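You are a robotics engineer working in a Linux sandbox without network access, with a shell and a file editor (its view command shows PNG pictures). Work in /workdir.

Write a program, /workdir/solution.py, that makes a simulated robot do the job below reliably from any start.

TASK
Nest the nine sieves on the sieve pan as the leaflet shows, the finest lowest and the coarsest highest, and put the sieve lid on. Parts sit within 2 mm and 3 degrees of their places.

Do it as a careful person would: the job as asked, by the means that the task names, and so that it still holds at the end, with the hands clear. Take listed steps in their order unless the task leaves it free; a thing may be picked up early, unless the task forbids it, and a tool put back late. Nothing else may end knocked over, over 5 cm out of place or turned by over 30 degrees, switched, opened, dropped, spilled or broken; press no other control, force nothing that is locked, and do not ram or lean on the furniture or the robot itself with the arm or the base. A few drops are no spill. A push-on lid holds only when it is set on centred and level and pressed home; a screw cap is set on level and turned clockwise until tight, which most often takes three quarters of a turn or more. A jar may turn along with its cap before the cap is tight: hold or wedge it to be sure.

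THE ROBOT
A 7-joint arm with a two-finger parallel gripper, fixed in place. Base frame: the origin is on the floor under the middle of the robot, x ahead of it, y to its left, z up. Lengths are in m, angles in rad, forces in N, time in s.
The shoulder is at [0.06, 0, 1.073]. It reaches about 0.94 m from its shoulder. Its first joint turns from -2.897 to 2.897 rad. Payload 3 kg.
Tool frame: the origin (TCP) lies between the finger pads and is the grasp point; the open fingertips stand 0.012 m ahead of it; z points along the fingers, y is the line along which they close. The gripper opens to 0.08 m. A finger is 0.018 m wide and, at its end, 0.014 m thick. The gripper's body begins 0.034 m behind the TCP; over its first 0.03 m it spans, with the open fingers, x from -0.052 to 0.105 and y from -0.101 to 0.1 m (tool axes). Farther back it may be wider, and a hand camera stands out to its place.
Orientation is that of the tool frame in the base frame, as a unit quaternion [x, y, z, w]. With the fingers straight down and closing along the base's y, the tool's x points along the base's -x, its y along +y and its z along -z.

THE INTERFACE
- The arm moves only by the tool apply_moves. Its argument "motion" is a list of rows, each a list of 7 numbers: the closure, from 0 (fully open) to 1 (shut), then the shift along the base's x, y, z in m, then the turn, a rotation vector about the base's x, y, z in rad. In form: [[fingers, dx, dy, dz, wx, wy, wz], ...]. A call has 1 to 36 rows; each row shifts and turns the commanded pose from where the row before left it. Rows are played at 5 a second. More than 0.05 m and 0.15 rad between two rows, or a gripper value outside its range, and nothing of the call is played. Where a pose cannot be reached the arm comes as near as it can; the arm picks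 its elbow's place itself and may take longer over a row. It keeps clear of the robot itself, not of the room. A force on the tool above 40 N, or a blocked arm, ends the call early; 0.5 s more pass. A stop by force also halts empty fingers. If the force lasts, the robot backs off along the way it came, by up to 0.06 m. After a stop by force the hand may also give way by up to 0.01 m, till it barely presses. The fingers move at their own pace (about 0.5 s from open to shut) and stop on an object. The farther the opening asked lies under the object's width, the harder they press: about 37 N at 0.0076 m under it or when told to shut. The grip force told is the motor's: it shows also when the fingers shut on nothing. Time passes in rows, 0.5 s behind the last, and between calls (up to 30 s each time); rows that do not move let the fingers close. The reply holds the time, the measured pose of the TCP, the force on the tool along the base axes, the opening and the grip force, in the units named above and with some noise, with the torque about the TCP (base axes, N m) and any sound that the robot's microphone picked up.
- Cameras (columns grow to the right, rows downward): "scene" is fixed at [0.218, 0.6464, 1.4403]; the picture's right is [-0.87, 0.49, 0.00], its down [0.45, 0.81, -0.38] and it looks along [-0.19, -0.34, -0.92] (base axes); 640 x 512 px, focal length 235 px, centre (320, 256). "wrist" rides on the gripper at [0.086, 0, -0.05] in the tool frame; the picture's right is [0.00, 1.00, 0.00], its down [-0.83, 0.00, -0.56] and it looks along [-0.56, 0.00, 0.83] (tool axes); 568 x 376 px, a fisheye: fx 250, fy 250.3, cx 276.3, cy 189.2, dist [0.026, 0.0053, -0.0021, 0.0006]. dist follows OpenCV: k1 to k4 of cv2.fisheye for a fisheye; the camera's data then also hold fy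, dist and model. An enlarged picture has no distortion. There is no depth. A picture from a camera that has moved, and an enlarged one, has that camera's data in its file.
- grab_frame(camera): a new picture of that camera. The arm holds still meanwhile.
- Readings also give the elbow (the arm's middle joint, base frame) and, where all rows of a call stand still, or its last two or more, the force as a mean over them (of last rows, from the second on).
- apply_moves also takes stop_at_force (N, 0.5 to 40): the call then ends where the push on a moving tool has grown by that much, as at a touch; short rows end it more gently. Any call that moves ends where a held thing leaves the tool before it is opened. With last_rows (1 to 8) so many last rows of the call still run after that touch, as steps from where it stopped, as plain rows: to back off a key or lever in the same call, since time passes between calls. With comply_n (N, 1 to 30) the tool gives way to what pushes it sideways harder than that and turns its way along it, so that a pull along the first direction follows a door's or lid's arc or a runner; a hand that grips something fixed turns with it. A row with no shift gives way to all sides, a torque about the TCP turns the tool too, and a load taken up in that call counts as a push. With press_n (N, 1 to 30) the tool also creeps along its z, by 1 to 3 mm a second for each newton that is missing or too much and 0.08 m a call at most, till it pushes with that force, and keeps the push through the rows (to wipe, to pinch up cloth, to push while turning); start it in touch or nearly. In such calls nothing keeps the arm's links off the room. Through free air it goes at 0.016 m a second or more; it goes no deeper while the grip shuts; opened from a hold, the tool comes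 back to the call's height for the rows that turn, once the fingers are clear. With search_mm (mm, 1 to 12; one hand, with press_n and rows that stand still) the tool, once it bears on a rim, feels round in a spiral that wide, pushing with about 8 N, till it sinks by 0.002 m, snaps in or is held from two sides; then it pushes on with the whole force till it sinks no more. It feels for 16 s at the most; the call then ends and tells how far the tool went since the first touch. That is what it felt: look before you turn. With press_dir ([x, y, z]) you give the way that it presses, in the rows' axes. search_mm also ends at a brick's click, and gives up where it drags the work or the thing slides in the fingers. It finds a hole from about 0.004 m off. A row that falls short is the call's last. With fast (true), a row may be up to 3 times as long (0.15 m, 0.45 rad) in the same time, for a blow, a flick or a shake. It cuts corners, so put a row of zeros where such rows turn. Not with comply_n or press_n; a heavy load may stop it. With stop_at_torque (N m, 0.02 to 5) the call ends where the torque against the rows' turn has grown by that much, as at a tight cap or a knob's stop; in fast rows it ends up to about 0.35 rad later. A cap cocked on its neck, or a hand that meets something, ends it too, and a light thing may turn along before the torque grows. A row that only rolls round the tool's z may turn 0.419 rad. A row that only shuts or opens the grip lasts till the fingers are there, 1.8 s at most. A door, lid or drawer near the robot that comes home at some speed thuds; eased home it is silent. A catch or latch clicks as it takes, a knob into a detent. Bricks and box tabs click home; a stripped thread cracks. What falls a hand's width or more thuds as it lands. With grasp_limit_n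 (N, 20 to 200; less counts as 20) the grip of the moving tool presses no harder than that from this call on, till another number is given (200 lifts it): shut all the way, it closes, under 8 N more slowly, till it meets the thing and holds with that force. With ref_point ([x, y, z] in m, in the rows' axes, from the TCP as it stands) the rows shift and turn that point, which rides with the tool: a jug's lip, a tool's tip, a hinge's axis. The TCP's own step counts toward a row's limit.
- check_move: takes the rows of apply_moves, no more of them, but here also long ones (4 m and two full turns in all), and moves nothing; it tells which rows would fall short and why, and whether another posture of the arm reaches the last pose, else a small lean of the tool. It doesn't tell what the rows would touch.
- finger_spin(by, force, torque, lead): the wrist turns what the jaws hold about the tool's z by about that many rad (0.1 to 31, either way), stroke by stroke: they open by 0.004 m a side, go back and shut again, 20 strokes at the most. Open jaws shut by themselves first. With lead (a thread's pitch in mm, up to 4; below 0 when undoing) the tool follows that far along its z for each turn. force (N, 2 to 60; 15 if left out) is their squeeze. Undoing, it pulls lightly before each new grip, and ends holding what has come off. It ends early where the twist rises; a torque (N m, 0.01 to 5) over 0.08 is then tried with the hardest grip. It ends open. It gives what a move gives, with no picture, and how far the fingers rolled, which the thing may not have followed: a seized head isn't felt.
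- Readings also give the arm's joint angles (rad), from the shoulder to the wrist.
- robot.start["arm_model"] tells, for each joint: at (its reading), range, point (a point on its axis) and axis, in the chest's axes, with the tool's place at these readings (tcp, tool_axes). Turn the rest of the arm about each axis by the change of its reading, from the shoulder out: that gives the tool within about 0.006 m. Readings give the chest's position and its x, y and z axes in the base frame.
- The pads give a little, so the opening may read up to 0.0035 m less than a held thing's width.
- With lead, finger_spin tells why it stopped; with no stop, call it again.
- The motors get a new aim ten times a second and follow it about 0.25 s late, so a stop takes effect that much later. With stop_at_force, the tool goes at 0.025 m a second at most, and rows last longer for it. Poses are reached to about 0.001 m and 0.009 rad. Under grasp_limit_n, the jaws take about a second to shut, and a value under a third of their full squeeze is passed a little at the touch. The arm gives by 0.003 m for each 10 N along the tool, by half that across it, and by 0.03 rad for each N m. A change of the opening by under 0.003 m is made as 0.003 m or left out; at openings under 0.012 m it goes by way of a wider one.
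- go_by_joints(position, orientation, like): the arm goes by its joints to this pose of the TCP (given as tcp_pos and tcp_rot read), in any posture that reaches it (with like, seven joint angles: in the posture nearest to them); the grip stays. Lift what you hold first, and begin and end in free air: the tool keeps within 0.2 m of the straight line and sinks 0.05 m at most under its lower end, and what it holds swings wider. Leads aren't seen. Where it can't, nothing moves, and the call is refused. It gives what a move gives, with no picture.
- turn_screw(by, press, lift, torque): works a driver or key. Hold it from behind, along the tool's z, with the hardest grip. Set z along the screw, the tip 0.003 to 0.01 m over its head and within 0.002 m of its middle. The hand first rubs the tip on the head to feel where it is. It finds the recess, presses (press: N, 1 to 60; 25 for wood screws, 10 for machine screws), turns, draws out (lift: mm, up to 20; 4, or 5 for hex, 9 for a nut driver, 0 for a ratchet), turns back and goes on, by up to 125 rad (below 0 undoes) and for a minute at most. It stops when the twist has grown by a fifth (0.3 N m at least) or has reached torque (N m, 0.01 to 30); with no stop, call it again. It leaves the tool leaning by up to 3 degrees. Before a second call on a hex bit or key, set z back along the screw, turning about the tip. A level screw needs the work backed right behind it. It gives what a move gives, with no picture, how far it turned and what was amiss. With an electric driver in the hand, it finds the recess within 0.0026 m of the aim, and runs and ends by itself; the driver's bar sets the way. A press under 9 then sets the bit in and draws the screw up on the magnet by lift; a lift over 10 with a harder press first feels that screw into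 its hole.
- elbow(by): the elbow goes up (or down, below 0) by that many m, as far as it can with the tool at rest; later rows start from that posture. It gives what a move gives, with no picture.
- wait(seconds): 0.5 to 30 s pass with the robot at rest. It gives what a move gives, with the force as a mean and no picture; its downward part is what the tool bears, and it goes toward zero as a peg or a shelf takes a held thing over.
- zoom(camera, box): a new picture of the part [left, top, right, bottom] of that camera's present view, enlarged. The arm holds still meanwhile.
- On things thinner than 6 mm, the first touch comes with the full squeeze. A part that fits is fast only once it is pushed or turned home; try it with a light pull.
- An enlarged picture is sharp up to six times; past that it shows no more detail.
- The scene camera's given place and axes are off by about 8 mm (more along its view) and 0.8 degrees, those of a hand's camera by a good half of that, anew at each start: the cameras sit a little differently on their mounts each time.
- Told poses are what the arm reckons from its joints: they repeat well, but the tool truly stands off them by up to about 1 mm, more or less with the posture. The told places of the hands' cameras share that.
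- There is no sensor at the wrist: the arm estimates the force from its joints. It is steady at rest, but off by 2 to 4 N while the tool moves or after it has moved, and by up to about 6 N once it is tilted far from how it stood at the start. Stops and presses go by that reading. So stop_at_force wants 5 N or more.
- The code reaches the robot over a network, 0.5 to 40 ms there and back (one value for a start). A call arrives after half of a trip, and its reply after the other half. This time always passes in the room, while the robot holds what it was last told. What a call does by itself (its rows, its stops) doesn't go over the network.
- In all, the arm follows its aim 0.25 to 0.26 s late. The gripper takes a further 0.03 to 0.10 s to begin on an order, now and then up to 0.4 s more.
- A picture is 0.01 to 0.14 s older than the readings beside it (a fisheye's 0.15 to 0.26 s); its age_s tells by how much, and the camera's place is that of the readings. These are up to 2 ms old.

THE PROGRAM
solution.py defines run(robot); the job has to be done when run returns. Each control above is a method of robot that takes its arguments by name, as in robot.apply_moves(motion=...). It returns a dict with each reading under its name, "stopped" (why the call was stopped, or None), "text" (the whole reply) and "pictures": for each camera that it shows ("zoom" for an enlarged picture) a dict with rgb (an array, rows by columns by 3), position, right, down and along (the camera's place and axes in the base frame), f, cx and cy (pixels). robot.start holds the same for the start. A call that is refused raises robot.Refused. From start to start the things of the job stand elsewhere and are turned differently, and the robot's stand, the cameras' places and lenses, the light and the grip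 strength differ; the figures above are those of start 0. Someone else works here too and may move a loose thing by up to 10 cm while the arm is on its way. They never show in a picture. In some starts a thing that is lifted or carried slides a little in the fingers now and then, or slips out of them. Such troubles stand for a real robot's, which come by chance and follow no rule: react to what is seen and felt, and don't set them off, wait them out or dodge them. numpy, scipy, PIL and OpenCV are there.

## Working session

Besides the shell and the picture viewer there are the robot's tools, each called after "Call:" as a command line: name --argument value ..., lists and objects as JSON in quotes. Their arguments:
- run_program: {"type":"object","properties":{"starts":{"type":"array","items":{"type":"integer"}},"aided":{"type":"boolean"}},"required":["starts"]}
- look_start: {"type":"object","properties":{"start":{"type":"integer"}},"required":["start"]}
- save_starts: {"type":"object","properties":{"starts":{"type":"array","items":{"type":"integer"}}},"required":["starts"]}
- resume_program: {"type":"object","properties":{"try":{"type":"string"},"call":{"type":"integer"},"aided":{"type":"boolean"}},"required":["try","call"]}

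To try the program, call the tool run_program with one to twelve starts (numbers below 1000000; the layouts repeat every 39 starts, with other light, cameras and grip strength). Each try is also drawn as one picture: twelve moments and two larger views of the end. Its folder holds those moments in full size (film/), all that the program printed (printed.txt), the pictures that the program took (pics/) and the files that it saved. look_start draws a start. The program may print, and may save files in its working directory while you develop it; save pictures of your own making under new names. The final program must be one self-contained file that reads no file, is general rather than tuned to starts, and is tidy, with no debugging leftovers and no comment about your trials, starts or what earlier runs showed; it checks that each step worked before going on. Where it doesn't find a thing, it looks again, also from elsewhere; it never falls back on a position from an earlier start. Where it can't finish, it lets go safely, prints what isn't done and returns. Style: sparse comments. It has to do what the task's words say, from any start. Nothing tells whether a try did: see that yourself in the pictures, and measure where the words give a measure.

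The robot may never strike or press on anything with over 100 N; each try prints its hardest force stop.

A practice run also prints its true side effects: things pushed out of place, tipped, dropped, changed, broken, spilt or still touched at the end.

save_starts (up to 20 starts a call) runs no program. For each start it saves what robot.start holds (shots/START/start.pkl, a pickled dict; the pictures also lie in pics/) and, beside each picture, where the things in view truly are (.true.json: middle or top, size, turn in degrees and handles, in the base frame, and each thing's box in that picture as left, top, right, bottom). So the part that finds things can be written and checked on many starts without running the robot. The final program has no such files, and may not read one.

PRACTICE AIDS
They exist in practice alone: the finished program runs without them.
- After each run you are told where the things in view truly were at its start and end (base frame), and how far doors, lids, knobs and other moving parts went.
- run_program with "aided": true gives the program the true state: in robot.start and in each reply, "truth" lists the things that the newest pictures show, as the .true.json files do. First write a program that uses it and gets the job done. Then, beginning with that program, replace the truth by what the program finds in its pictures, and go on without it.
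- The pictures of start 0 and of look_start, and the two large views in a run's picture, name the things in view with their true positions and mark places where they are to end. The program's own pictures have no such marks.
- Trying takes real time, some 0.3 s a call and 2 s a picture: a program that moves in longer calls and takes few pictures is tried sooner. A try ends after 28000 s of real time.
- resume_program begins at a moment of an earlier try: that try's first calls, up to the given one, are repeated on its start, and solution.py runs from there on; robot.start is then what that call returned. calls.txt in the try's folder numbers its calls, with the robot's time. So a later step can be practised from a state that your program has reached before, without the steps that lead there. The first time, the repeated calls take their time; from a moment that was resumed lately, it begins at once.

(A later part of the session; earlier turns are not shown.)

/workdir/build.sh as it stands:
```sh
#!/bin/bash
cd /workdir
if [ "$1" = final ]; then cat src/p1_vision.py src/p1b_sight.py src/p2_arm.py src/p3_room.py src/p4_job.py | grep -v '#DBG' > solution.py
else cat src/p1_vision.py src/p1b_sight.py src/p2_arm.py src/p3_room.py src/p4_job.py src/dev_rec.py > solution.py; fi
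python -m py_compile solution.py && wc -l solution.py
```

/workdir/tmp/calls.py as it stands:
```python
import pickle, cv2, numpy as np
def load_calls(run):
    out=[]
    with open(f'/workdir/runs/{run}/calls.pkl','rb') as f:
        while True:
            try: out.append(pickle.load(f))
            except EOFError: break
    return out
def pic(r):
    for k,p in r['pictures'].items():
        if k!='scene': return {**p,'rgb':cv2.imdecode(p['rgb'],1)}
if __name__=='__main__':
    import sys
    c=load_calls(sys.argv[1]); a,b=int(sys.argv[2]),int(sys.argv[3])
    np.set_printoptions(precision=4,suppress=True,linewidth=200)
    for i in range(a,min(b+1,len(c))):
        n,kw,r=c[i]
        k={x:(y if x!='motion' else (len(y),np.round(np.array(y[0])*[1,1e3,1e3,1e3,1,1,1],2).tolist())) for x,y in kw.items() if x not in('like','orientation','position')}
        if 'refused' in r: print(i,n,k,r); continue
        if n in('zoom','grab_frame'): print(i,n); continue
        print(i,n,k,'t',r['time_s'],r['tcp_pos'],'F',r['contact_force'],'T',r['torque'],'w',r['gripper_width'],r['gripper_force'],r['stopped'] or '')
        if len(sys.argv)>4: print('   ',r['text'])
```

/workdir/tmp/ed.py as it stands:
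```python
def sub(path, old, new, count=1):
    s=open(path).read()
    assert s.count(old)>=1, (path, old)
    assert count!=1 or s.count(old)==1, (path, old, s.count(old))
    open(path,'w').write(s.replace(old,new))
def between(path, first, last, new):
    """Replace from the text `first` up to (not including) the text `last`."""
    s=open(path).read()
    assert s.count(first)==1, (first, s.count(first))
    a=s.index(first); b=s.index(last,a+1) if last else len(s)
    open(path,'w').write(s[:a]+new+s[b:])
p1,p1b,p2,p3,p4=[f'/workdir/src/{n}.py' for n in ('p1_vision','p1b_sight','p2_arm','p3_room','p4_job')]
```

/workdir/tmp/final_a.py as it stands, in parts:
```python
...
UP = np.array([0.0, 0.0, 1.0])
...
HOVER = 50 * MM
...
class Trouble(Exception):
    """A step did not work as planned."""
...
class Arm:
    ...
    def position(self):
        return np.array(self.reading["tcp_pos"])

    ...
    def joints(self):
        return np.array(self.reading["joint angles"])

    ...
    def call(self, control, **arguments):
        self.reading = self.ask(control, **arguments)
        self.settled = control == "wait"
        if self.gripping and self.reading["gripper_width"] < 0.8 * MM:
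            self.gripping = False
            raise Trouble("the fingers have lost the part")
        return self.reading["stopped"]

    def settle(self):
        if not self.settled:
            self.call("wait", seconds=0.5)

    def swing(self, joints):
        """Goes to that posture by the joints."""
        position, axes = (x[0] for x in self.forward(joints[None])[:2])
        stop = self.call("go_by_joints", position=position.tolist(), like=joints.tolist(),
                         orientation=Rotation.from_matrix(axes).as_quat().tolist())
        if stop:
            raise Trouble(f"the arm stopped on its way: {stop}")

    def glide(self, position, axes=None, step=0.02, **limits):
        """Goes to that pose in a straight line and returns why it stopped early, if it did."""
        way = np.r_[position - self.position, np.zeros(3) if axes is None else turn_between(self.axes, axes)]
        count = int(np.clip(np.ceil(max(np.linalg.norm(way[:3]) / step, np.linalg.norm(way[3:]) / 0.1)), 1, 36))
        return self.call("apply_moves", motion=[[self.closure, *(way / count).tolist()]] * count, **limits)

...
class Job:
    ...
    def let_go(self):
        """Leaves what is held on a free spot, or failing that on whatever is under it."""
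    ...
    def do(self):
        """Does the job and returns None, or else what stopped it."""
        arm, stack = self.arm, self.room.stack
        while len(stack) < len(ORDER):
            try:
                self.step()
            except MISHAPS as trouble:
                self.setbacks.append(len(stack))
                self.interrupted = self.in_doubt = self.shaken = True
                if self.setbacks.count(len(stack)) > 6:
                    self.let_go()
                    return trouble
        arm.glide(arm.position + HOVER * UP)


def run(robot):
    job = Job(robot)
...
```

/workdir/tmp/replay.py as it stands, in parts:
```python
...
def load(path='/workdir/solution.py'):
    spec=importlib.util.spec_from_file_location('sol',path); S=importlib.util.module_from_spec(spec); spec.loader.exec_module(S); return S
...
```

View /workdir/runs/031_start124/film.png

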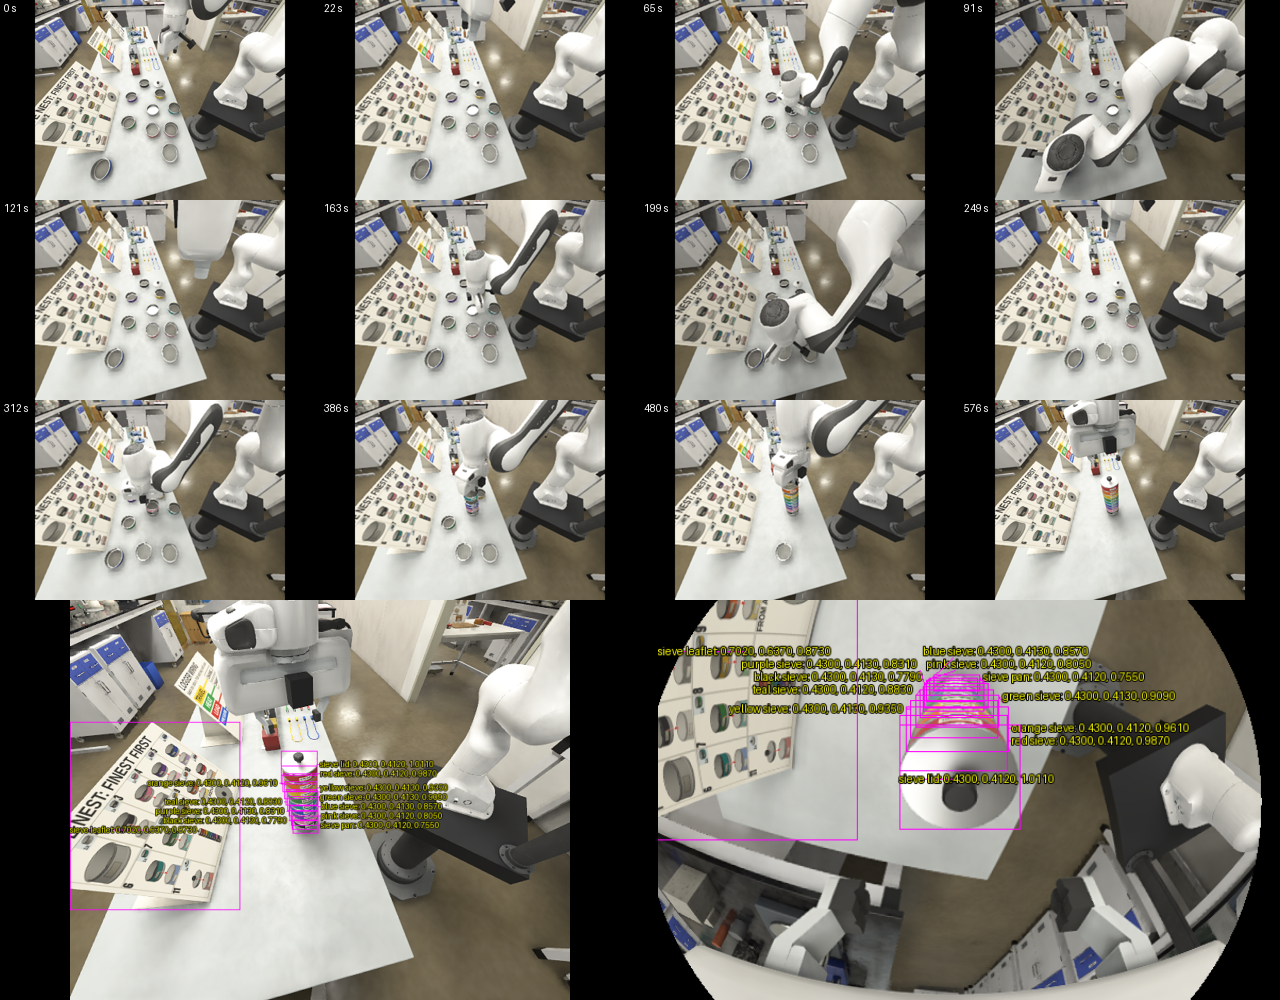

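```bash
cd /workdir/runs/031_start124/pics; python - <<'E'
import glob,json
fs=sorted(glob.glob('*.json'))
print(len(fs),fs[-1])
for f in fs:
    n=int(f[:3])
    if 95<=n<=160 : print(f[:-5],json.load(open(f))['position'],end='; ')
E
```

```text
258 643_zoom.json
103_zoom [0.1186, 0.5424, 0.8922]; 107_zoom [0.2189, 0.3569, 0.8935]; 110_zoom [0.3817, 0.4637, 0.8934]; 114_zoom [0.5296, 0.3551, 0.8907]; 119_zoom [0.4989, 0.7828, 0.9069]; 127_zoom [0.4989, 0.7811, 0.9061]; 133_zoom [0.4842, 0.7232, 0.9045]; 142_zoom [0.4845, 0.7221, 0.905]; 148_wrist [0.158, 0.5132, 1.2676]; 151_wrist [0.1135, 0.4572, 1.2662]; 154_wrist [0.1631, 0.4632, 1.2673]; 155_zoom [0.1631, 0.4632, 1.2673]; 157_zoom [0.1631, 0.4632, 1.2673]; 158_zoom [0.1631, 0.4633, 1.2673]; 159_zoom [0.1631, 0.4633, 1.2672]; 160_zoom [0.1631, 0.4633, 1.2672]; 
```

```bash
cd /workdir/runs/031_start124/pics; python - <<'E'
import cv2,numpy as np,json
ims=[]
for n in (119,127,133,142):
    im=cv2.imread(f'{n}_zoom.png'); print(n,im.shape,json.load(open(f'{n}_zoom.json')))
    im=cv2.resize(im,(520,int(520*im.shape[0]/im.shape[1])))[:520]; o=np.zeros((520,520,3),np.uint8); o[:im.shape[0]]=im
    ims.append(cv2.putText(o,str(n),(4,24),0,0.8,(0,255,255),2))
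cv2.imwrite('/workdir/tmp/a.png',np.vstack([np.hstack(ims[:2]),np.hstack(ims[2:])]))
E
cd /workdir; grep -A9 "shift blue" runs/032_start124/log.txt | cut -c1-200; python tmp/calls.py 032_start124 104 126 | cut -c1-200
```

```text
119 (568, 568, 3) {'position': [0.4989, 0.7828, 0.9069], 'right': [0.4991, -0.8665, 0.0018], 'down': [-0.8659, -0.4988, 0.0369], 'along': [-0.031, -0.0199, -0.9993], 'f': 666.5, 'cx': 483.7, 'cy': 59.9, 'age_s': 0.178}
127 (568, 568, 3) {'position': [0.4989, 0.7811, 0.9061], 'right': [0.4992, -0.8665, -0.0045], 'down': [-0.8658, -0.4991, 0.0367], 'along': [-0.0341, -0.0144, -0.9993], 'f': 460.2, 'cx': 514.8, 'cy': 29.4, 'age_s': 0.171}
133 (568, 568, 3) {'position': [0.4842, 0.7232, 0.9045], 'right': [0.4976, -0.8674, -0.0023], 'down': [-0.8661, -0.4969, 0.0523], 'along': [-0.0465, -0.0239, -0.9986], 'f': 458.4, 'cx': 512.7, 'cy': 32.7, 'age_s': 0.186}
142 (568, 568, 3) {'position': [0.4845, 0.7221, 0.905], 'right': [0.4977, -0.8673, -0.0026], 'down': [-0.8661, -0.4971, 0.0517], 'along': [-0.0461, -0.0235, -0.9986], 'f': 663.4, 'cx': 484.4, 'cy': 65.7, 'age_s': 0.187}
  shift blue gap 11 [210.   57.3 -32. ]
  to [0.36 0.65 0.77] ease 0.88
  measure blue sieve sup 1.00 moved [-0.42 -0.33  0.1 ] lean [0. 0.] label False | true 740-773 tilt 0 err [-0.5  0.3]
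  grip 0.0037 22.7 miss [-0.2   0.11  1.15]
  held sup 1.00 in tool [  3.22 -38.89  -3.58] lean [30.16  0.03] label change False | true 789-822 tilt 0 err [-0.4  0.6]
  held sup 0.98 in tool [  3.21 -38.91  -3.47] lean [30.19  0.06] label change False | true 790-823 tilt 0 err [-0.2  0.5]
  put down [-0.35 -0.39  0.44] [-1.4, -0.2, 1.3]
  measure blue sieve sup 0.96 moved [ 0.11  0.15 -0.41] lean [0. 0.] label False | true 740-773 tilt 0 err [0.5 0.4]
  shift red gap 25 [  0.  -57.3   0. ]
  to [0.3  0.57 0.77] ease 0.53
104 go_by_joints {} t 86.3 [0.4583, 0.7574, 0.8474] F [0.9, -0.7, 1.0] T [-0.07, 0.11, 0.06] w 0.08 0.0 
105 go_by_joints {} t 87.3 [0.4585, 0.7576, 0.8178] F [1.6, -0.8, 1.5] T [0.16, 0.16, 0.16] w 0.08 0.1 
106 wait {'seconds': 0.5} t 88.3 [0.4585, 0.7575, 0.8176] F [1.5, -0.8, 1.5] T [0.16, 0.17, 0.14] w 0.08 0.0 
107 zoom
108 apply_moves {'motion': (1, [0.7, -0.4, -0.11, -12.75, -0.0, -0.0, 0.0])} t 89.7 [0.458, 0.757, 0.8042] F [0.7, -0.2, 1.6] T [-0.1, 0.14, 0.14] w 0.0242 0.0 
109 apply_moves {'motion': (10, [0.7, 0.01, 0.04, -3.69, -0.0, 0.0, -0.0]), 'stop_at_force': 9} t 92.3 [0.4579, 0.7575, 0.7684] F [-0.3, -1.8, 1.7] T [0.0, 0.03, 0.05] w 0.0242 0.1 
110 apply_moves {'motion': (2, [1.0, 0.0, 0.0, 0.0, 0.0, 0.0, 0.0])} t 93.4 [0.4579, 0.7575, 0.7685] F [0.0, -1.9, 0.8] T [0.01, -0.02, 0.03] w 0.0037 22.7 
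111 apply_moves {'motion': (3, [1.0, 0.0, 0.0, 3.33, 0.0, 0.0, -0.0])} t 94.5 [0.4579, 0.7571, 0.7778] F [0.1, -2.0, -1.2] T [0.18, -0.05, 0.09] w 0.0037 22.7 
112 apply_moves {'motion': (2, [1.0, 0.1, 0.14, 19.77, 0.0, -0.0, -0.0])} t 95.7 [0.4584, 0.7573, 0.8168] F [0.4, -1.7, -0.7] T [0.11, 0.02, 0.13] w 0.0037 22.8 
113 wait {'seconds': 0.5} t 96.7 [0.4583, 0.7575, 0.8171] F [0.4, -1.7, -0.8] T [0.11, 0.02, 0.13] w 0.0037 23.2 
114 zoom
115 go_by_joints {} t 97.8 [0.4576, 0.757, 0.847] F [-0.3, -2.5, 1.2] T [0.13, 0.18, 0.1] w 0.0037 22.6 
116 go_by_joints {} t 100.5 [0.3292, 0.6323, 0.8474] F [0.7, 2.1, -1.5] T [-0.14, 0.24, 0.1] w 0.0037 22.8 
117 go_by_joints {} t 101.5 [0.3297, 0.6328, 0.8184] F [-0.9, 1.0, -0.7] T [0.03, -0.07, 0.18] w 0.0037 23.1 
118 wait {'seconds': 0.5} t 102.6 [0.3296, 0.6328, 0.8184] F [-1.0, 0.7, -0.8] T [0.07, -0.1, 0.17] w 0.0037 23.2 
119 zoom
120 apply_moves {'motion': (1, [1.0, -0.05, 0.19, -10.24, -0.0, -0.0, -0.0])} t 103.4 [0.3297, 0.6327, 0.8084] F [-0.7, 0.3, -0.9] T [-0.03, 0.01, 0.21] w 0.0037 22.7 
121 apply_moves {'motion': (9, [1.0, -0.02, 0.03, -3.8, -0.0, 0.0, -0.0]), 'stop_at_force': 9} t 105.8 [0.3295, 0.6327, 0.7744] F [-1.0, 0.6, -0.3] T [0.03, 0.14, 0.3] w 0.0037 23.2 
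122 apply_moves {'motion': (7, [1.0, 0.01, 0.04, -1.46, -0.0, 0.0, -0.0]), 'stop_at_force': 6} t 107.7 [0.3292, 0.6326, 0.7686] F [-1.4, -0.2, 1.3] T [0.14, -0.09, 0.22] w 0.0037 23.6 stopped in row 7
123 apply_moves {'motion': (2, [0.7, 0.0, 0.0, 0.0, 0.0, 0.0, 0.0])} t 108.9 [0.3292, 0.6326, 0.7686] F [-0.9, 0.0, 0.5] T [0.2, -0.07, 0.23] w 0.0236 0.1 
124 apply_moves {'motion': (3, [0.7, 0.0, 0.0, 16.67, 0.0, 0.0, 0.0])} t 110.0 [0.3293, 0.6328, 0.8177] F [0.0, 0.6, -1.4] T [0.01, -0.06, 0.2] w 0.0236 0.1 
125 apply_moves {'motion': (2, [0.0, 0.0, 0.0, 0.0, 0.0, 0.0, 0.0])} t 111.4 [0.3293, 0.6329, 0.818] F [-0.1, 0.8, -1.8] T [-0.07, -0.12, 0.24] w 0.08 0.0 
126 wait {'seconds': 0.5} t 112.4 [0.3293, 0.6329, 0.818] F [-0.1, 0.8, -1.8] T [-0.07, -0.12, 0.24] w 0.08 0.1 
```

View /workdir/tmp/a.png

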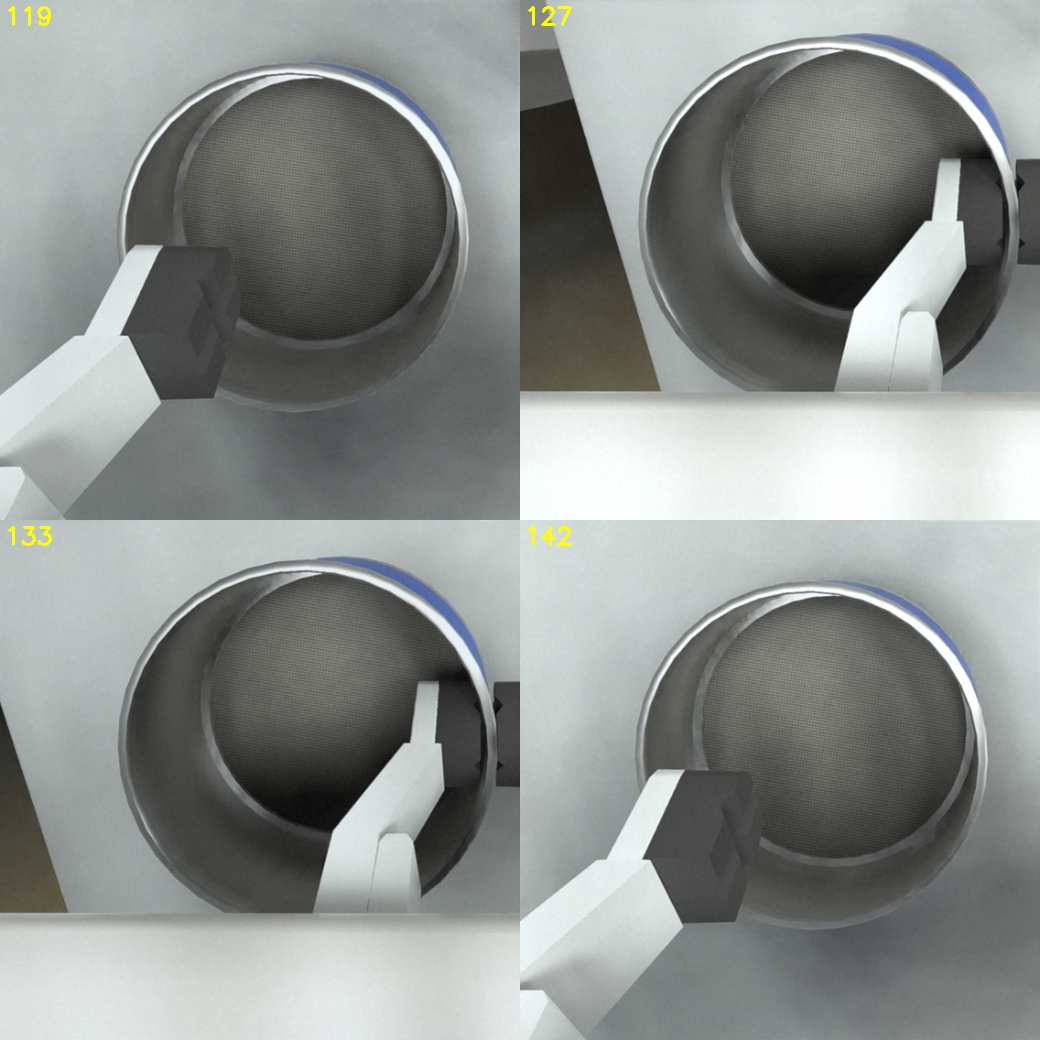

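```bash
cd /workdir; cat > solution.py <<'E'
def run(robot):
    print({k: v for k, v in robot.start.items() if k in ("stopped", "tcp_pos", "contact_force", "time_s", "joint angles", "gripper_width")})
E
```

```text
(no output)
```

Call:
resume_program --try "031_start124" --call 115 --aided true

```text
start 124: the program ran to its end; ended at 101 s after 0 calls; force stops 0; side effects: nest blue is still touched; picture: runs/033_start124/film.png
truly, at the start (base frame, m): sieve pan middle [0.43, 0.413, 0.755], turned 58.0 degrees; black sieve middle [0.639, 0.246, 0.756], turned -57.0 degrees; pink sieve middle [0.266, 0.461, 0.756], turned -42.0 degrees; purple sieve middle [0.623, 0.412, 0.756], turned -16.0 degrees; blue sieve middle [0.439, 0.791, 0.756], turned -159.0 degrees; teal sieve middle [0.316, 0.325, 0.756], turned -140.0 degrees; green sieve middle [0.498, 0.564, 0.756], turned -156.0 degrees; yellow sieve middle [0.466, 0.27, 0.756], turned 82.0 degrees; orange sieve middle [0.213, 0.565, 0.756], turned -47.0 degrees; red sieve middle [0.352, 0.521, 0.756], turned -52.0 degrees; sieve lid middle [0.548, 0.177, 0.754], turned -61.0 degrees
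truly, at the end (base frame, m): sieve pan middle [0.43, 0.413, 0.755], turned 58.0 degrees; black sieve middle [0.639, 0.246, 0.756], turned -57.0 degrees; pink sieve middle [0.266, 0.461, 0.756], turned -42.0 degrees; purple sieve middle [0.623, 0.412, 0.756], turned -16.0 degrees; blue sieve middle [0.44, 0.791, 0.858], turned -160.0 degrees; teal sieve middle [0.316, 0.325, 0.756], turned -140.0 degrees; green sieve middle [0.498, 0.564, 0.756], turned -156.0 degrees; yellow sieve middle [0.466, 0.27, 0.756], turned 82.0 degrees; orange sieve middle [0.213, 0.565, 0.756], turned -47.0 degrees; red sieve middle [0.352, 0.521, 0.756], turned -52.0 degrees; sieve lid middle [0.548, 0.177, 0.754], turned -61.0 degrees; sieve leaflet middle [0.702, 0.637, 0.873], turned -52.0 degrees
{'stopped': None, 'time_s': 101.3, 'tcp_pos': [0.4581, 0.7572, 0.8676], 'contact_force': [0.7, -0.4, -0.8], 'gripper_width': 0.0037, 'joint angles': [1.103, 1.086, 0.019, 1.035, -0.56, 0.611, -2.159]}
```

Call:
resume_program --try "031_start124" --call 595 --aided true

```text
start 124: the program ran to its end; ended at 569 s after 0 calls; force stops 0; side effects: none; picture: runs/034_start124/film.png
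truly, at the start (base frame, m): sieve pan middle [0.43, 0.413, 0.755], turned 58.0 degrees; black sieve middle [0.639, 0.246, 0.756], turned -57.0 degrees; pink sieve middle [0.266, 0.461, 0.756], turned -42.0 degrees; purple sieve middle [0.623, 0.412, 0.756], turned -16.0 degrees; blue sieve middle [0.439, 0.791, 0.756], turned -159.0 degrees; teal sieve middle [0.316, 0.325, 0.756], turned -140.0 degrees; green sieve middle [0.498, 0.564, 0.756], turned -156.0 degrees; yellow sieve middle [0.466, 0.27, 0.756], turned 82.0 degrees; orange sieve middle [0.213, 0.565, 0.756], turned -47.0 degrees; red sieve middle [0.352, 0.521, 0.756], turned -52.0 degrees; sieve lid middle [0.548, 0.177, 0.754], turned -61.0 degrees
truly, at the end (base frame, m): sieve pan middle [0.43, 0.413, 0.755], turned 58.0 degrees; black sieve middle [0.43, 0.412, 0.779], turned 57.0 degrees; pink sieve middle [0.43, 0.413, 0.805], turned -123.0 degrees; purple sieve middle [0.43, 0.413, 0.831], turned 58.0 degrees; blue sieve middle [0.43, 0.413, 0.857], turned -122.0 degrees; teal sieve middle [0.43, 0.414, 0.883], turned -122.0 degrees; green sieve middle [0.43, 0.413, 0.909], turned -122.0 degrees; yellow sieve middle [0.43, 0.413, 0.935], turned 58.0 degrees; orange sieve middle [0.43, 0.413, 0.961], turned -122.0 degrees; red sieve middle [0.431, 0.413, 0.987], turned -121.0 degrees; sieve lid middle [0.431, 0.413, 1.011], turned -31.0 degrees; sieve leaflet middle [0.702, 0.637, 0.873], turned -52.0 degrees
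{'stopped': "stopped in row 24: the force on the tool changed by as much as was asked; the commanded pose now lies on the row's line, as far along as the tool got", 'time_s': 569.5, 'tcp_pos': [0.4296, 0.4109, 1.0191], 'contact_force': [-0.8, 0.7, 0.5], 'gripper_width': 0.0645, 'joint angles': [0.51, 0.068, 0.332, 2.133, -0.026, 0.934, -1.752]}
```

```bash
cd /workdir; cp tmp/final_a.py solution.py; for d in runs/031_start*; do awk '{d=$2-p; p=$2; a[NR]=sprintf("%s%.1f",substr($4,1,1),d)} END{for(i=NR-9;i<=NR;i++) printf "%s ", a[i]; print ""}' $d/calls.txt; done; cat > tmp/t_press.py <<'E'
import sys,glob,re
from replay import *
import importlib.util
import pickle
def calls(run):
    out=[]
    with open(run+'/calls.pkl','rb') as f:
        while True:
            try: n,k,r=pickle.load(f); r.pop('pictures',None); out.append((n,k,r))
            except EOFError: return out
for run in sorted(glob.glob('/workdir/runs/0[23][029]_start1*')):
    C=calls(run)
    for i,(n,k,r) in enumerate(C):
        if 'refused' in r: print(run[-12:],i,'REFUSED',r['refused'][:150])
        if k.get('stop_at_force',0)>=27:
            print(run[-12:],i,k['stop_at_force'],len(k['motion']),(r['stopped'] or '')[:18],'dt %.1f'%(r['time_s']-C[i-1][2]['time_s']),'F0',C[i-1][2]['contact_force'],'F',r['contact_force'])
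            last=r['text']
print(last[:900])
E
cd tmp; python t_press.py
```

```text
z0.0 g1.1 a1.1 a5.3 a1.5 a0.7 a1.1 w1.0 z0.0 a1.2 
z0.0 g0.9 a1.1 a5.5 a1.5 a0.9 a1.1 w1.0 z0.0 a1.2 
z0.0 g0.9 a1.1 a5.8 a1.5 a0.9 a1.1 w1.0 z0.0 a1.2 
z0.0 g1.0 a1.1 a5.3 a1.5 a1.0 a1.1 w1.0 z0.0 a1.3 
z0.0 g1.0 a1.1 a5.5 a1.5 a0.9 a1.1 w1.1 z0.0 a1.2 
z0.1 g0.9 a1.1 a5.4 a1.5 a0.9 a1.1 w1.1 z0.0 a1.2 
z0.0 g1.4 a1.1 a5.6 a1.5 a1.0 a1.3 w1.0 z0.1 a1.2 
z0.0 g1.0 a1.1 a5.1 a1.5 a0.8 a1.1 w1.1 z0.0 a1.2 
z0.0 g0.9 a1.2 a5.5 a1.6 a0.9 a1.1 w1.0 z0.0 a1.2 
z0.0 g0.9 a1.2 a5.5 a1.5 a0.9 a1.1 w1.0 z0.0 a1.2 
z0.1 g0.9 a1.1 a4.8 a1.5 a1.0 a1.1 w1.0 z0.0 a1.2 
029_start100 462 27.0 25  dt 5.5 F0 [-0.2, 0.4, 0.7] F [1.1, -1.0, 25.5]
029_start101 522 27.0 25 stopped in row 24: dt 5.4 F0 [0.9, -1.3, 0.5] F [1.0, -0.2, 1.6]
029_start102 599 27.0 25  dt 5.5 F0 [-0.7, -1.4, 1.6] F [1.3, -1.3, 26.5]
029_start103 399 27.0 25 stopped in row 25: dt 5.6 F0 [0.2, -0.3, 2.3] F [0.3, -0.4, 3.4]
029_start104 375 27.0 25 stopped in row 25: dt 5.8 F0 [-0.7, 0.5, 1.1] F [-0.4, 0.6, 3.7]
029_start105 577 27.0 25  dt 5.6 F0 [0.4, -1.5, 0.7] F [-1.6, -0.8, 27.0]
029_start106 491 27.0 25 stopped in row 25: dt 5.6 F0 [-0.2, -0.9, 0.7] F [0.1, -0.1, 2.6]
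029_start107 431 27.0 25 stopped in row 25: dt 5.5 F0 [-0.5, -0.7, 0.7] F [-0.6, -1.2, 3.0]
030_start108 494 27.0 24  dt 5.3 F0 [1.0, 1.5, -1.6] F [3.0, 2.3, 23.8]
030_start109 506 27.0 25 stopped in row 24: dt 5.3 F0 [-0.2, -0.3, 0.1] F [-1.3, -0.9, 1.0]
030_start110 414 27.0 25 stopped in row 24: dt 5.3 F0 [-1.5, 1.7, 0.8] F [-0.4, -0.9, 3.0]
030_start111 387 27.0 25 stopped in row 25: dt 5.6 F0 [1.1, 1.1, 1.1] F [-0.7, 1.8, 4.3]
030_start112 464 27.0 25  dt 5.6 F0 [-2.3, 1.8, 2.7] F [-5.6, 1.5, 28.7]
030_start113 493 27.0 24 stopped in row 22: dt 5.0 F0 [0.0, -1.0, -0.9] F [1.1, 0.8, 2.6]
030_start114 460 27.0 25 stopped in row 24: dt 5.3 F0 [0.3, 0.0, 0.5] F [-1.5, 0.2, 1.2]
030_start115 641 27.0 25 stopped in row 25: dt 5.9 F0 [-0.1, 0.5, 0.4] F [0.5, 0.1, 2.5]
030_start116 407 27.0 25 stopped in row 23: dt 5.1 F0 [-0.4, 0.7, -2.4] F [-1.6, 0.6, 0.8]
030_start117 538 27.0 25 stopped in row 25: dt 5.6 F0 [0.3, -2.8, -0.3] F [-0.3, -3.3, 2.1]
032_start124 413 27.0 25 stopped in row 25: dt 5.5 F0 [0.3, -0.4, 1.7] F [-0.1, 0.6, 3.6]
time_s: 460.4
tcp_pos: [0.4314, 0.4117, 1.0187]
tcp_rot: [0.985, 0.174, 0.002, 0.0]
contact_force: [-0.1, 0.6, 3.6]
torque: [0.02, 0.11, 0.09]
gripper_width: 0.0639
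gripper_force: 0.0
joint angles: [0.534, 0.079, 0.307, 2.117, -0.031, 0.948, -2.632]
elbow: [0.1359, 0.074, 1.3819]
joints allow a turn about the tool's z of: [4.712, -1.047]
chest position: [0.0, 0.0, 1.073]
chest axes: [[1.0, 0.0, 0.0], [0.0, 1.0, 0.0001], [0.0, -0.0001, 1.0]]
stopped in row 25: the force on the tool changed by as much as was asked; the commanded pose now lies on the row's line, as far along as the tool got
```

```bash
cd /workdir; python - <<'E'
import glob,os,json
for run in ('031_start124','031_start118'):
    C=[l.split() for l in open(f'runs/{run}/calls.txt')]
    P=[int(c[0]) for c in C if c[3] in('zoom','grab_frame')]
    F=sorted({int(os.path.basename(f)[:3]) for f in glob.glob(f'runs/{run}/pics/*.json')}-{0})
    print(run,len(P),len(F),len(C))
    last=0;out=[]
    for p,f in zip(P,F):
        if f-p!=last: out.append((p,f-p-last)); last=f-p
    print(out)
E
```

```text
031_start124 256 256 601
[(5, 1), (11, 1), (31, 1), (39, 1), (60, 1), (82, 1), (94, 3), (97, 1), (103, 1), (107, 1), (114, 1), (118, 2), (126, 1), (131, 1), (139, 1), (161, 1), (185, 1), (211, 1), (220, 1), (230, 1), (238, 1), (248, 1), (261, 1), (270, 1), (297, 1), (327, 1), (350, 1), (364, 1), (378, 1), (392, 1), (412, 1), (425, 1), (441, 1), (463, 1), (482, 1), (503, 1), (525, 1), (545, 1), (571, 1), (600, 1)]
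031_start118 126 126 400
[(8, 1), (31, 1), (37, 1), (57, 1), (77, 1), (82, 1), (94, 3), (97, 1), (103, 1), (106, 1), (113, 1), (117, 1), (125, 1), (128, 1), (135, 1), (141, 1), (148, 1), (151, 1), (158, 1), (165, 1), (172, 1), (183, 1), (189, 1), (200, 1), (207, 1), (221, 1), (233, 1), (247, 1), (259, 1), (273, 1), (285, 1), (299, 1), (315, 1), (330, 1), (347, 1), (362, 1), (381, 1), (399, 1)]
```

```bash
cd /workdir; awk '{d=$2-p; p=$2; c=substr($4,1,1); if((NR>=80&&NR<=103)||(NR>=348&&NR<=600)) { if(c=="w") printf "|"; else if(c=="z") { printf "z"; n++; if(n%5==0) printf "\n%d: ", NR+1 } else printf " %s%.1f", c, d}}' runs/031_start124/calls.txt; echo; echo; awk '{d=$2-p; p=$2; c=substr($4,1,1); if((NR>=80&&NR<=103)) { if(c=="w") printf "|"; else if(c=="z") printf "z"; else printf " %s%.1f", c, d}}' runs/032_start124/calls.txt
```

```text
 g19.7|z a1.5 a2.6 a3.0| a0.8 a2.1| a1.1 a1.4 g4.4|z g3.5|z g3.8|z g1.9|z
104:  g13.5|zz g3.7|z g1.8|z a1.3 a2.6 a1.1 a1.2 a0.9|z
365:  g1.1 g2.2|z a1.3|z a2.6 a1.7 a1.6 a1.1 a1.4|z g2.5|z a1.3 a2.5 a1.2 a1.1 a1.2|z
389:  g1.1 g2.1|z a1.3|z a2.4 a1.7 a1.6 a1.2 a1.3|z g2.9|z a1.3 a2.5 a1.2 a1.1 a1.0|z
413:  g3.2|z a1.2|z a2.4 a1.6 a1.5 a1.2 a1.3|zz g1.9 g1.3|z
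431:  a1.3 a2.6 a1.1 a1.2 a0.9|z g1.5 g1.5|z a1.2|z a2.4 a2.0 a1.6 a1.1 a1.4|zz
453:  g3.7 g1.1|z a1.3 a2.6 a1.1 a1.2 a1.1|z g1.3 g1.8|z a1.3|z a2.5 a1.5 a1.6 a1.2 a1.3|z
478: z g3.5 g1.1|z a0.8 a2.6 a1.1 a1.2 a1.1|z g1.5 g1.7|z a1.3|z
497:  a2.5 a1.7 a1.6 a1.1 a1.4|zz g2.4 g1.1|z g1.2|z a1.3 a2.5 a1.2 a1.1 a1.0|z
519:  g1.5 g1.9|z a1.3|z a2.6 a2.1 a1.2 a1.1 a1.4|z g1.2 a1.2 a4.8 a1.5 a1.0 a1.1|zz
542:  g2.5 g1.0|z a0.8 a2.5 a1.2 a1.1 a1.2|z g1.4 g1.9|z a1.3|z a2.5 a1.5 a1.6 a1.1 a1.4|z
567: z g2.7 g2.1|z a1.3 a2.6 a1.1 a1.2 a1.1|z g1.7 g2.2|z a2.0|z
586:  a2.4 a1.8 a1.5 a1.2 a1.1|z g1.4 a1.1 a5.6 a1.5 a1.0 a1.3|z

 g15.5|z a1.4 a2.5 a3.4| a0.7 a2.3| a1.3 a1.3 g4.4|z g3.4|z g3.7|z g1.8|z
```

```bash
cd /workdir; sed -n '115p;594,596p' runs/031_start124/calls.txt; ls runs/034_start124 runs/034_start124/pics | head -20; wc -l runs/034_start124/calls.txt; diff runs/031_start124/calls.txt runs/034_start124/calls.txt | head -20
```

```text
115 101.7 s apply_moves
594 563.8 s apply_moves
595 569.4 s apply_moves
596 570.9 s apply_moves
runs/034_start124:
calls.txt
film
film.png
printed.txt
solution.py
595 runs/034_start124/calls.txt
115,511c115,511
< 115 101.7 s apply_moves
< 116 103.7 s go_by_joints
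< 117 104.7 s wait
< 118 104.7 s zoom
< 119 105.5 s apply_moves
< 120 107.9 s apply_moves
< 121 110.0 s apply_moves
< 122 111.1 s apply_moves
< 123 112.3 s apply_moves
< 124 113.6 s apply_moves
< 125 114.7 s wait
< 126 114.7 s zoom
< 127 115.7 s apply_moves
< 128 120.6 s go_by_joints
< 129 121.7 s apply_moves
< 130 122.7 s wait
< 131 122.8 s grab_frame
< 132 123.8 s apply_moves
< 133 124.9 s waitls: cannot access 'runs/034_start124/pics': No such file or directory
```

```bash
cd /workdir; paste runs/031_start124/calls.txt runs/034_start124/calls.txt | head -595 | awk '{d=$2-$6; if((d-p)>0.15||(d-p)<-0.15) print $1,$4,"orig-replay step",d-p; p=d}'
```

```text
115 apply_moves orig-replay step 0.4
132 apply_moves orig-replay step -0.7
135 apply_moves orig-replay step -0.7
159 apply_moves orig-replay step -0.2
162 apply_moves orig-replay step 0.2
183 apply_moves orig-replay step -0.2
209 go_by_joints orig-replay step -0.2
228 go_by_joints orig-replay step 0.9
235 apply_moves orig-replay step 0.2
242 apply_moves orig-replay step 0.8
244 apply_moves orig-replay step -0.3
245 apply_moves orig-replay step -0.8
257 apply_moves orig-replay step -0.4
328 apply_moves orig-replay step 0.7
352 go_by_joints orig-replay step 0.7
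358 apply_moves orig-replay step -0.2
376 apply_moves orig-replay step 0.2
379 go_by_joints orig-replay step -0.2
382 apply_moves orig-replay step 0.5
406 apply_moves orig-replay step 0.5
446 apply_moves orig-replay step 0.3
449 apply_moves orig-replay step -0.2
473 apply_moves orig-replay step -0.4
483 apply_moves orig-replay step -0.5
499 apply_moves orig-replay step -0.8
512 apply_moves orig-replay step 0.5
516 apply_moves orig-replay step -0.2
527 apply_moves orig-replay step 0.4
528 apply_moves orig-replay step -1.4
535 apply_moves orig-replay step 0.4
546 apply_moves orig-replay step -0.5
562 apply_moves orig-replay step -0.4
572 apply_moves orig-replay step 0.5
580 go_by_joints orig-replay step 0.5
583 apply_moves orig-replay step 0.8
```

```bash
cd /workdir; python - <<'E'
import glob,os,json,numpy as np
run='031_start124'
C=[l.split() for l in open(f'runs/{run}/calls.txt')]
P=[int(c[0]) for c in C if c[3] in('zoom','grab_frame')]
F=sorted(glob.glob(f'runs/{run}/pics/*.json'))[2:]
prev=None
for p,f in zip(P,F):
    j=json.load(open(f)); pos=np.array(j['position'])*1000
    if prev is not None and pos[2]<1200:
        seq=''.join(c[3][0] for c in C[prev[0]:p-1])
        if 'a' in seq: print(p,os.path.basename(f)[:3],seq,(pos-prev[1]).round(1),end=' ; ')
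    prev=p,pos
E
```

```text
94 103 aaawaawaagw [-314.1  213.3   27.3] ; 114 127 aaaaaw [ 0.  -1.7 -0.8] ; 118 133 agw [-14.7 -57.9  -1.6] ; 126 142 aaaaaaw [ 0.3 -1.1  0.5] ; 227 249 aaaaaw [ 0.  -0.5  0. ] ; 238 262 aaaaaaw [-0.5  0.3  0.3] ; 248 273 aaaaaw [ 0.9 -0.7  0.5] ; 254 279 aw [ -0.3   1.  -24.2] ; 261 287 aaaaaw [-0.9 -1.5 36.7] ; 364 395 aaaaaw [ 0.4  0.4 -0.9] ; 371 402 aw [  0.6   0.3 -23.5] ; 378 410 aaaaaw [-0.9 -2.  36. ] ; 388 420 aaaaaw [0.1 0.3 0.2] ; 395 428 aw [ -1.2   0.3 -23.6] ; 402 435 aaaaaw [ 1.   0.4 36.9] ; 412 446 aaaaaw [-1.  -0.1  0.4] ; 418 452 aw [  0.   -0.8 -23.1] ; 425 460 aaaaaw [-0.3  0.5 36.9] ; 437 472 aaaaaw [-0.6 -1.2  0.4] ; 444 480 aw [  0.8   0.1 -23.6] ; 451 487 aaaaaw [-1.7 -0.4 39. ] ; 463 500 aaaaaw [-0.2 -0.3  0.4] ; 470 507 aw [ -0.2  -0.1 -24.5] ; 477 514 aaaaaw [-0.5  0.1 37. ] ; 489 527 aaaaaw [-0.1  1.8 -0.6] ; 496 534 aw [  0.3   0.2 -24.6] ; 503 542 aaaaaw [-0.8 -0.3 36.7] ; 518 557 aaaaaw [-0.1 -0.6 -0.1] ; 525 565 aw [  0.    0.4 -23.1] ; 532 572 aaaaaw [ 0.1 -0.2 38.7] ; 540 580 gaaaaaw [ 3.4 40.1  3.7] ; 552 593 aaaaaw [-0.7 -1.4  0.9] ; 559 600 aw [  0.4   0.7 -23.6] ; 566 607 aaaaaw [-1.2 -1.1 36.5] ; 578 620 aaaaaw [-0.1 -0.9  0.4] ; 585 627 aw [ -1.4   1.9 -23.6] ; 592 634 aaaaaw [ 0.7 -1.4 36.2] ; 600 643 gaaaaaw [ -0.2   0.3 -16.8] ; 
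```

```bash
cd /workdir/tmp; cat > t_stops.py <<'E'
import glob,pickle,collections,re,numpy as np
kinds=collections.Counter()
for run in sorted(glob.glob('/workdir/runs/0[123]*_start*/calls.pkl')):
    if run.split('/')[-2]<'017': continue
    prev=None
    with open(run,'rb') as f:
        i=-1
        while True:
            try: n,k,r=pickle.load(f)
            except Exception: break
            i+=1
            s=r.get('stopped') or r.get('refused') or ''
            if s:
                key=re.sub(r'[-\d.]+','#',s)[:70]; kinds[n,key]+=1
                if 'as much as was asked' not in s and 'refused' not in r and 'left' not in s:
                    print(run.split('/')[-2],i,n,s[:90],r['tcp_pos'],k.get('stop_at_force'),len(k.get('motion',[])),np.round(np.array(k.get('motion',[[0]*4])[0][1:4])*1000,1))
for k,v in kinds.items(): print(v,k)
E
python t_stops.py | cut -c1-230 | tail -40
```

```text
634 ('apply_moves', 'stopped in row #: the force on the tool changed by as much as was aske')
10 ('go_by_joints', 'the held thing left the tool; the commanded pose is now the measured o')
9 ('apply_moves', 'stopped in row #: the held thing left the tool; the commanded pose is ')
1 ('go_by_joints', 'it found no way there; nothing moved')
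```

```bash
cd /workdir; python - <<'E'
import glob,os,json,numpy as np
run='031_start124'
C=[l.split() for l in open(f'runs/{run}/calls.txt')]
P=[int(c[0]) for c in C if c[3] in('zoom','grab_frame')]
F=sorted(glob.glob(f'runs/{run}/pics/*.json'))[2:]
for p,f in zip(P,F):
    if 'wrist' in f: print(p,(np.array(json.load(open(f))['position'])*1000).round().astype(int),'%.1f'%(float(C[p-3][1])-float(C[p-4][1])),end=' ; ' if (P.index(p)) else '\n')
E
echo; python tmp/calls.py 032_start124 80 93 | cut -c1-170
```

```text
5 [ 158  513 1267] 1.1
8 [ 113  458 1268] 1.7 ; 11 [ 163  463 1268] 1.0 ; 31 [ 312  376 1233] 1.0 ; 34 [ 319  305 1233] 1.0 ; 37 [ 351  343 1232] 0.9 ; 57 [ 450  175 1266] 0.9 ; 60 [ 502  127 1267] 1.0 ; 63 [ 500  177 1268] 1.0 ; 131 [ 158  513 1268] 1.1 ; 134 [ 114  457 1266] 1.0 ; 137 [ 163  463 1267] 1.0 ; 158 [ 313  375 1233] 0.9 ; 161 [ 318  306 1232] 1.0 ; 164 [ 351  343 1233] 1.2 ; 185 [ 449  176 1266] 1.0 ; 188 [ 502  128 1267] 1.0 ; 191 [ 500  177 1267] 0.9 ; 270 [ 158  513 1266] 1.0 ; 273 [ 114  458 1267] 1.0 ; 276 [ 163  463 1267] 0.9 ; 297 [ 312  376 1233] 0.9 ; 300 [ 319  305 1232] 1.0 ; 303 [ 350  343 1232] 1.1 ; 324 [ 450  176 1266] 1.0 ; 327 [ 502  127 1267] 0.9 ; 330 [ 500  177 1267] 1.7 ; 
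80 go_by_joints {} t 49.2 [0.4287, 0.4138, 0.8137] F [-0.3, 0.4, 1.0] T [0.03, 0.05, 0.03] w 0.08 0.0 
81 wait {'seconds': 0.5} t 50.2 [0.429, 0.4135, 0.8138] F [-0.1, 0.3, 1.1] T [0.03, 0.07, 0.02] w 0.08 0.0 
82 zoom
83 apply_moves {'motion': (2, [1.0, 0.0, 0.0, 0.0, 0.0, 0.0, 0.0])} t 51.7 [0.429, 0.4135, 0.8138] F [-0.1, 0.2, 1.1] T [0.03, 0.06, 0.02] w 0.0 18.3 
84 apply_moves {'motion': (10, [1.0, -0.01, -0.11, -4.84, -0.0, -0.0, 0.0]), 'stop_at_force': 9} t 54.2 [0.4286, 0.4121, 0.7657] F [0.6, -0.2, 0.8] T [0.0, 0.1, 0.07] w 0
85 apply_moves {'motion': (25, [1.0, 0.01, 0.01, -0.97, 0.0, 0.0, 0.0]), 'stop_at_force': 6} t 57.6 [0.4283, 0.412, 0.7558] F [-0.6, 1.3, 3.0] T [-0.19, -0.03, 0.1] w 0.0
86 wait {'seconds': 0.5} t 58.6 [0.4284, 0.412, 0.7558] F [-0.5, 1.4, 2.8] T [-0.18, -0.03, 0.09] w 0.0 17.9 
87 apply_moves {'motion': (1, [1.0, 0.0, 0.0, 5.0, 0.0, 0.0, -0.0])} t 59.3 [0.4284, 0.4119, 0.76] F [-0.3, 1.5, 0.8] T [-0.26, 0.03, 0.09] w 0.0 17.9 
88 apply_moves {'motion': (19, [1.0, 0.03, 0.02, -0.98, 0.0, 0.0, -0.0]), 'stop_at_force': 6} t 61.6 [0.4283, 0.4122, 0.7555] F [0.3, 1.7, 2.6] T [-0.13, 0.17, 0.21] w 0.
89 wait {'seconds': 0.5} t 62.6 [0.4284, 0.4122, 0.7555] F [0.4, 1.8, 2.2] T [-0.12, 0.17, 0.21] w 0.0 18.2 
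90 apply_moves {'motion': (3, [1.0, 0.18, 0.05, 19.31, 0.0, 0.0, -0.0])} t 63.9 [0.4292, 0.4124, 0.8135] F [-0.2, 0.0, 0.2] T [-0.13, 0.07, 0.1] w 0.0 18.3 
91 apply_moves {'motion': (2, [0.0, 0.0, 0.0, 0.0, 0.0, 0.0, 0.0])} t 65.2 [0.4291, 0.4124, 0.8133] F [-0.3, 0.0, 0.2] T [-0.13, 0.06, 0.09] w 0.08 0.0 
92 go_by_joints {} t 69.6 [0.1938, 0.4995, 0.8405] F [0.8, 0.7, 0.6] T [0.0, 0.16, -0.05] w 0.08 0.1 
93 wait {'seconds': 0.5} t 70.6 [0.1938, 0.4995, 0.8405] F [0.9, 0.6, 0.6] T [0.01, 0.17, -0.06] w 0.08 0.1 
```

```bash
cd /workdir/tmp; cat > ed1.py <<'E'
from ed import *
sub(p2,'''            raise Trouble("the fingers have lost the part")
        return self.reading["stopped"]
''','''            raise Trouble("the fingers have lost the part")
        stop = self.reading["stopped"]
        if stop and "stop_at_force" not in arguments:
            raise Trouble(f"the arm was halted ({stop})")
        return stop
''')
between(p2,'        stop = self.call("go_by_joints"','    def glide(','''        orientation = Rotation.from_matrix(axes).as_quat()
        self.call("go_by_joints", position=position.tolist(), orientation=orientation.tolist(), like=joints.tolist())

''')
sub(p2,'''"""Goes to that pose in a straight line and returns why it stopped early, if it did."""''','''"""Goes to that pose in a straight line; given a force to stop at, it tells whether it met something."""''')
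sub(p4,'''                    self.let_go()
                    return trouble
        arm.glide(arm.position + HOVER * UP)
''','''                    self.let_go()
                    return trouble
                print(f"Looking again, as {trouble}.")
        with suppress(Trouble):
            arm.glide(arm.position + HOVER * UP)
''')
E
python ed1.py; cd ..; ./build.sh final; python tmp/lint.py; sed -n '/    def ask/,/    def closure/p' solution.py; tail -32 solution.py; md5sum solution.py
```

```text
1709 solution.py
1710 lines; >125: 0 max 125
    def ask(self, control, **arguments):
        try:
            return getattr(self.robot, control)(**arguments)
        except self.robot.Refused as refusal:
            raise Trouble(f"{control} was refused: {refusal}") from None

    def call(self, control, **arguments):
        self.reading = self.ask(control, **arguments)
        self.settled = control == "wait"
        if self.gripping and self.reading["gripper_width"] < 0.8 * MM:
            self.gripping = False
            raise Trouble("the fingers have lost the part")
        stop = self.reading["stopped"]
        if stop and "stop_at_force" not in arguments:
            raise Trouble(f"the arm was halted ({stop})")
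        return stop

    def settle(self):
        if not self.settled:
            self.call("wait", seconds=0.5)

    def swing(self, joints):
        """Goes to that posture by the joints."""
        position, axes = (x[0] for x in self.forward(joints[None])[:2])
        orientation = Rotation.from_matrix(axes).as_quat()
        self.call("go_by_joints", position=position.tolist(), orientation=orientation.tolist(), like=joints.tolist())

    def glide(self, position, axes=None, step=0.02, **limits):
        """Goes to that pose in a straight line; given a force to stop at, it tells whether it met something."""
        way = np.r_[position - self.position, np.zeros(3) if axes is None else turn_between(self.axes, axes)]
        count = int(np.clip(np.ceil(max(np.linalg.norm(way[:3]) / step, np.linalg.norm(way[3:]) / 0.1)), 1, 36))
        return self.call("apply_moves", motion=[[self.closure, *(way / count).tolist()]] * count, **limits)

    @property
    def closure(self):
            self.calibrate()
        elif not room.stack:
            self.begin_stack()
        elif self.shaken:
            self.shaken = not self.check_stack()
        else:
            self.add(ORDER[len(room.stack)])
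            self.in_doubt = len(room.stack) + len(room.loose) < len(ORDER)

    def do(self):
        """Does the job and returns None, or else what stopped it."""
        arm, stack = self.arm, self.room.stack
        while len(stack) < len(ORDER):
            try:
                self.step()
            except MISHAPS as trouble:
                self.setbacks.append(len(stack))
                self.interrupted = self.in_doubt = self.shaken = True
                if self.setbacks.count(len(stack)) > 6:
                    self.let_go()
                    return trouble
                print(f"Looking again, as {trouble}.")
        with suppress(Trouble):
            arm.glide(arm.position + HOVER * UP)


def run(robot):
    job = Job(robot)
    trouble = job.do()
    if trouble:
        left = ", ".join(map(title, ORDER[max(len(job.room.stack), 1):]))
        print(f"Not done, as {trouble}. Still to go on the stack: {left}.")
d581afb939f0f65249b90625494a81bc  solution.py
```

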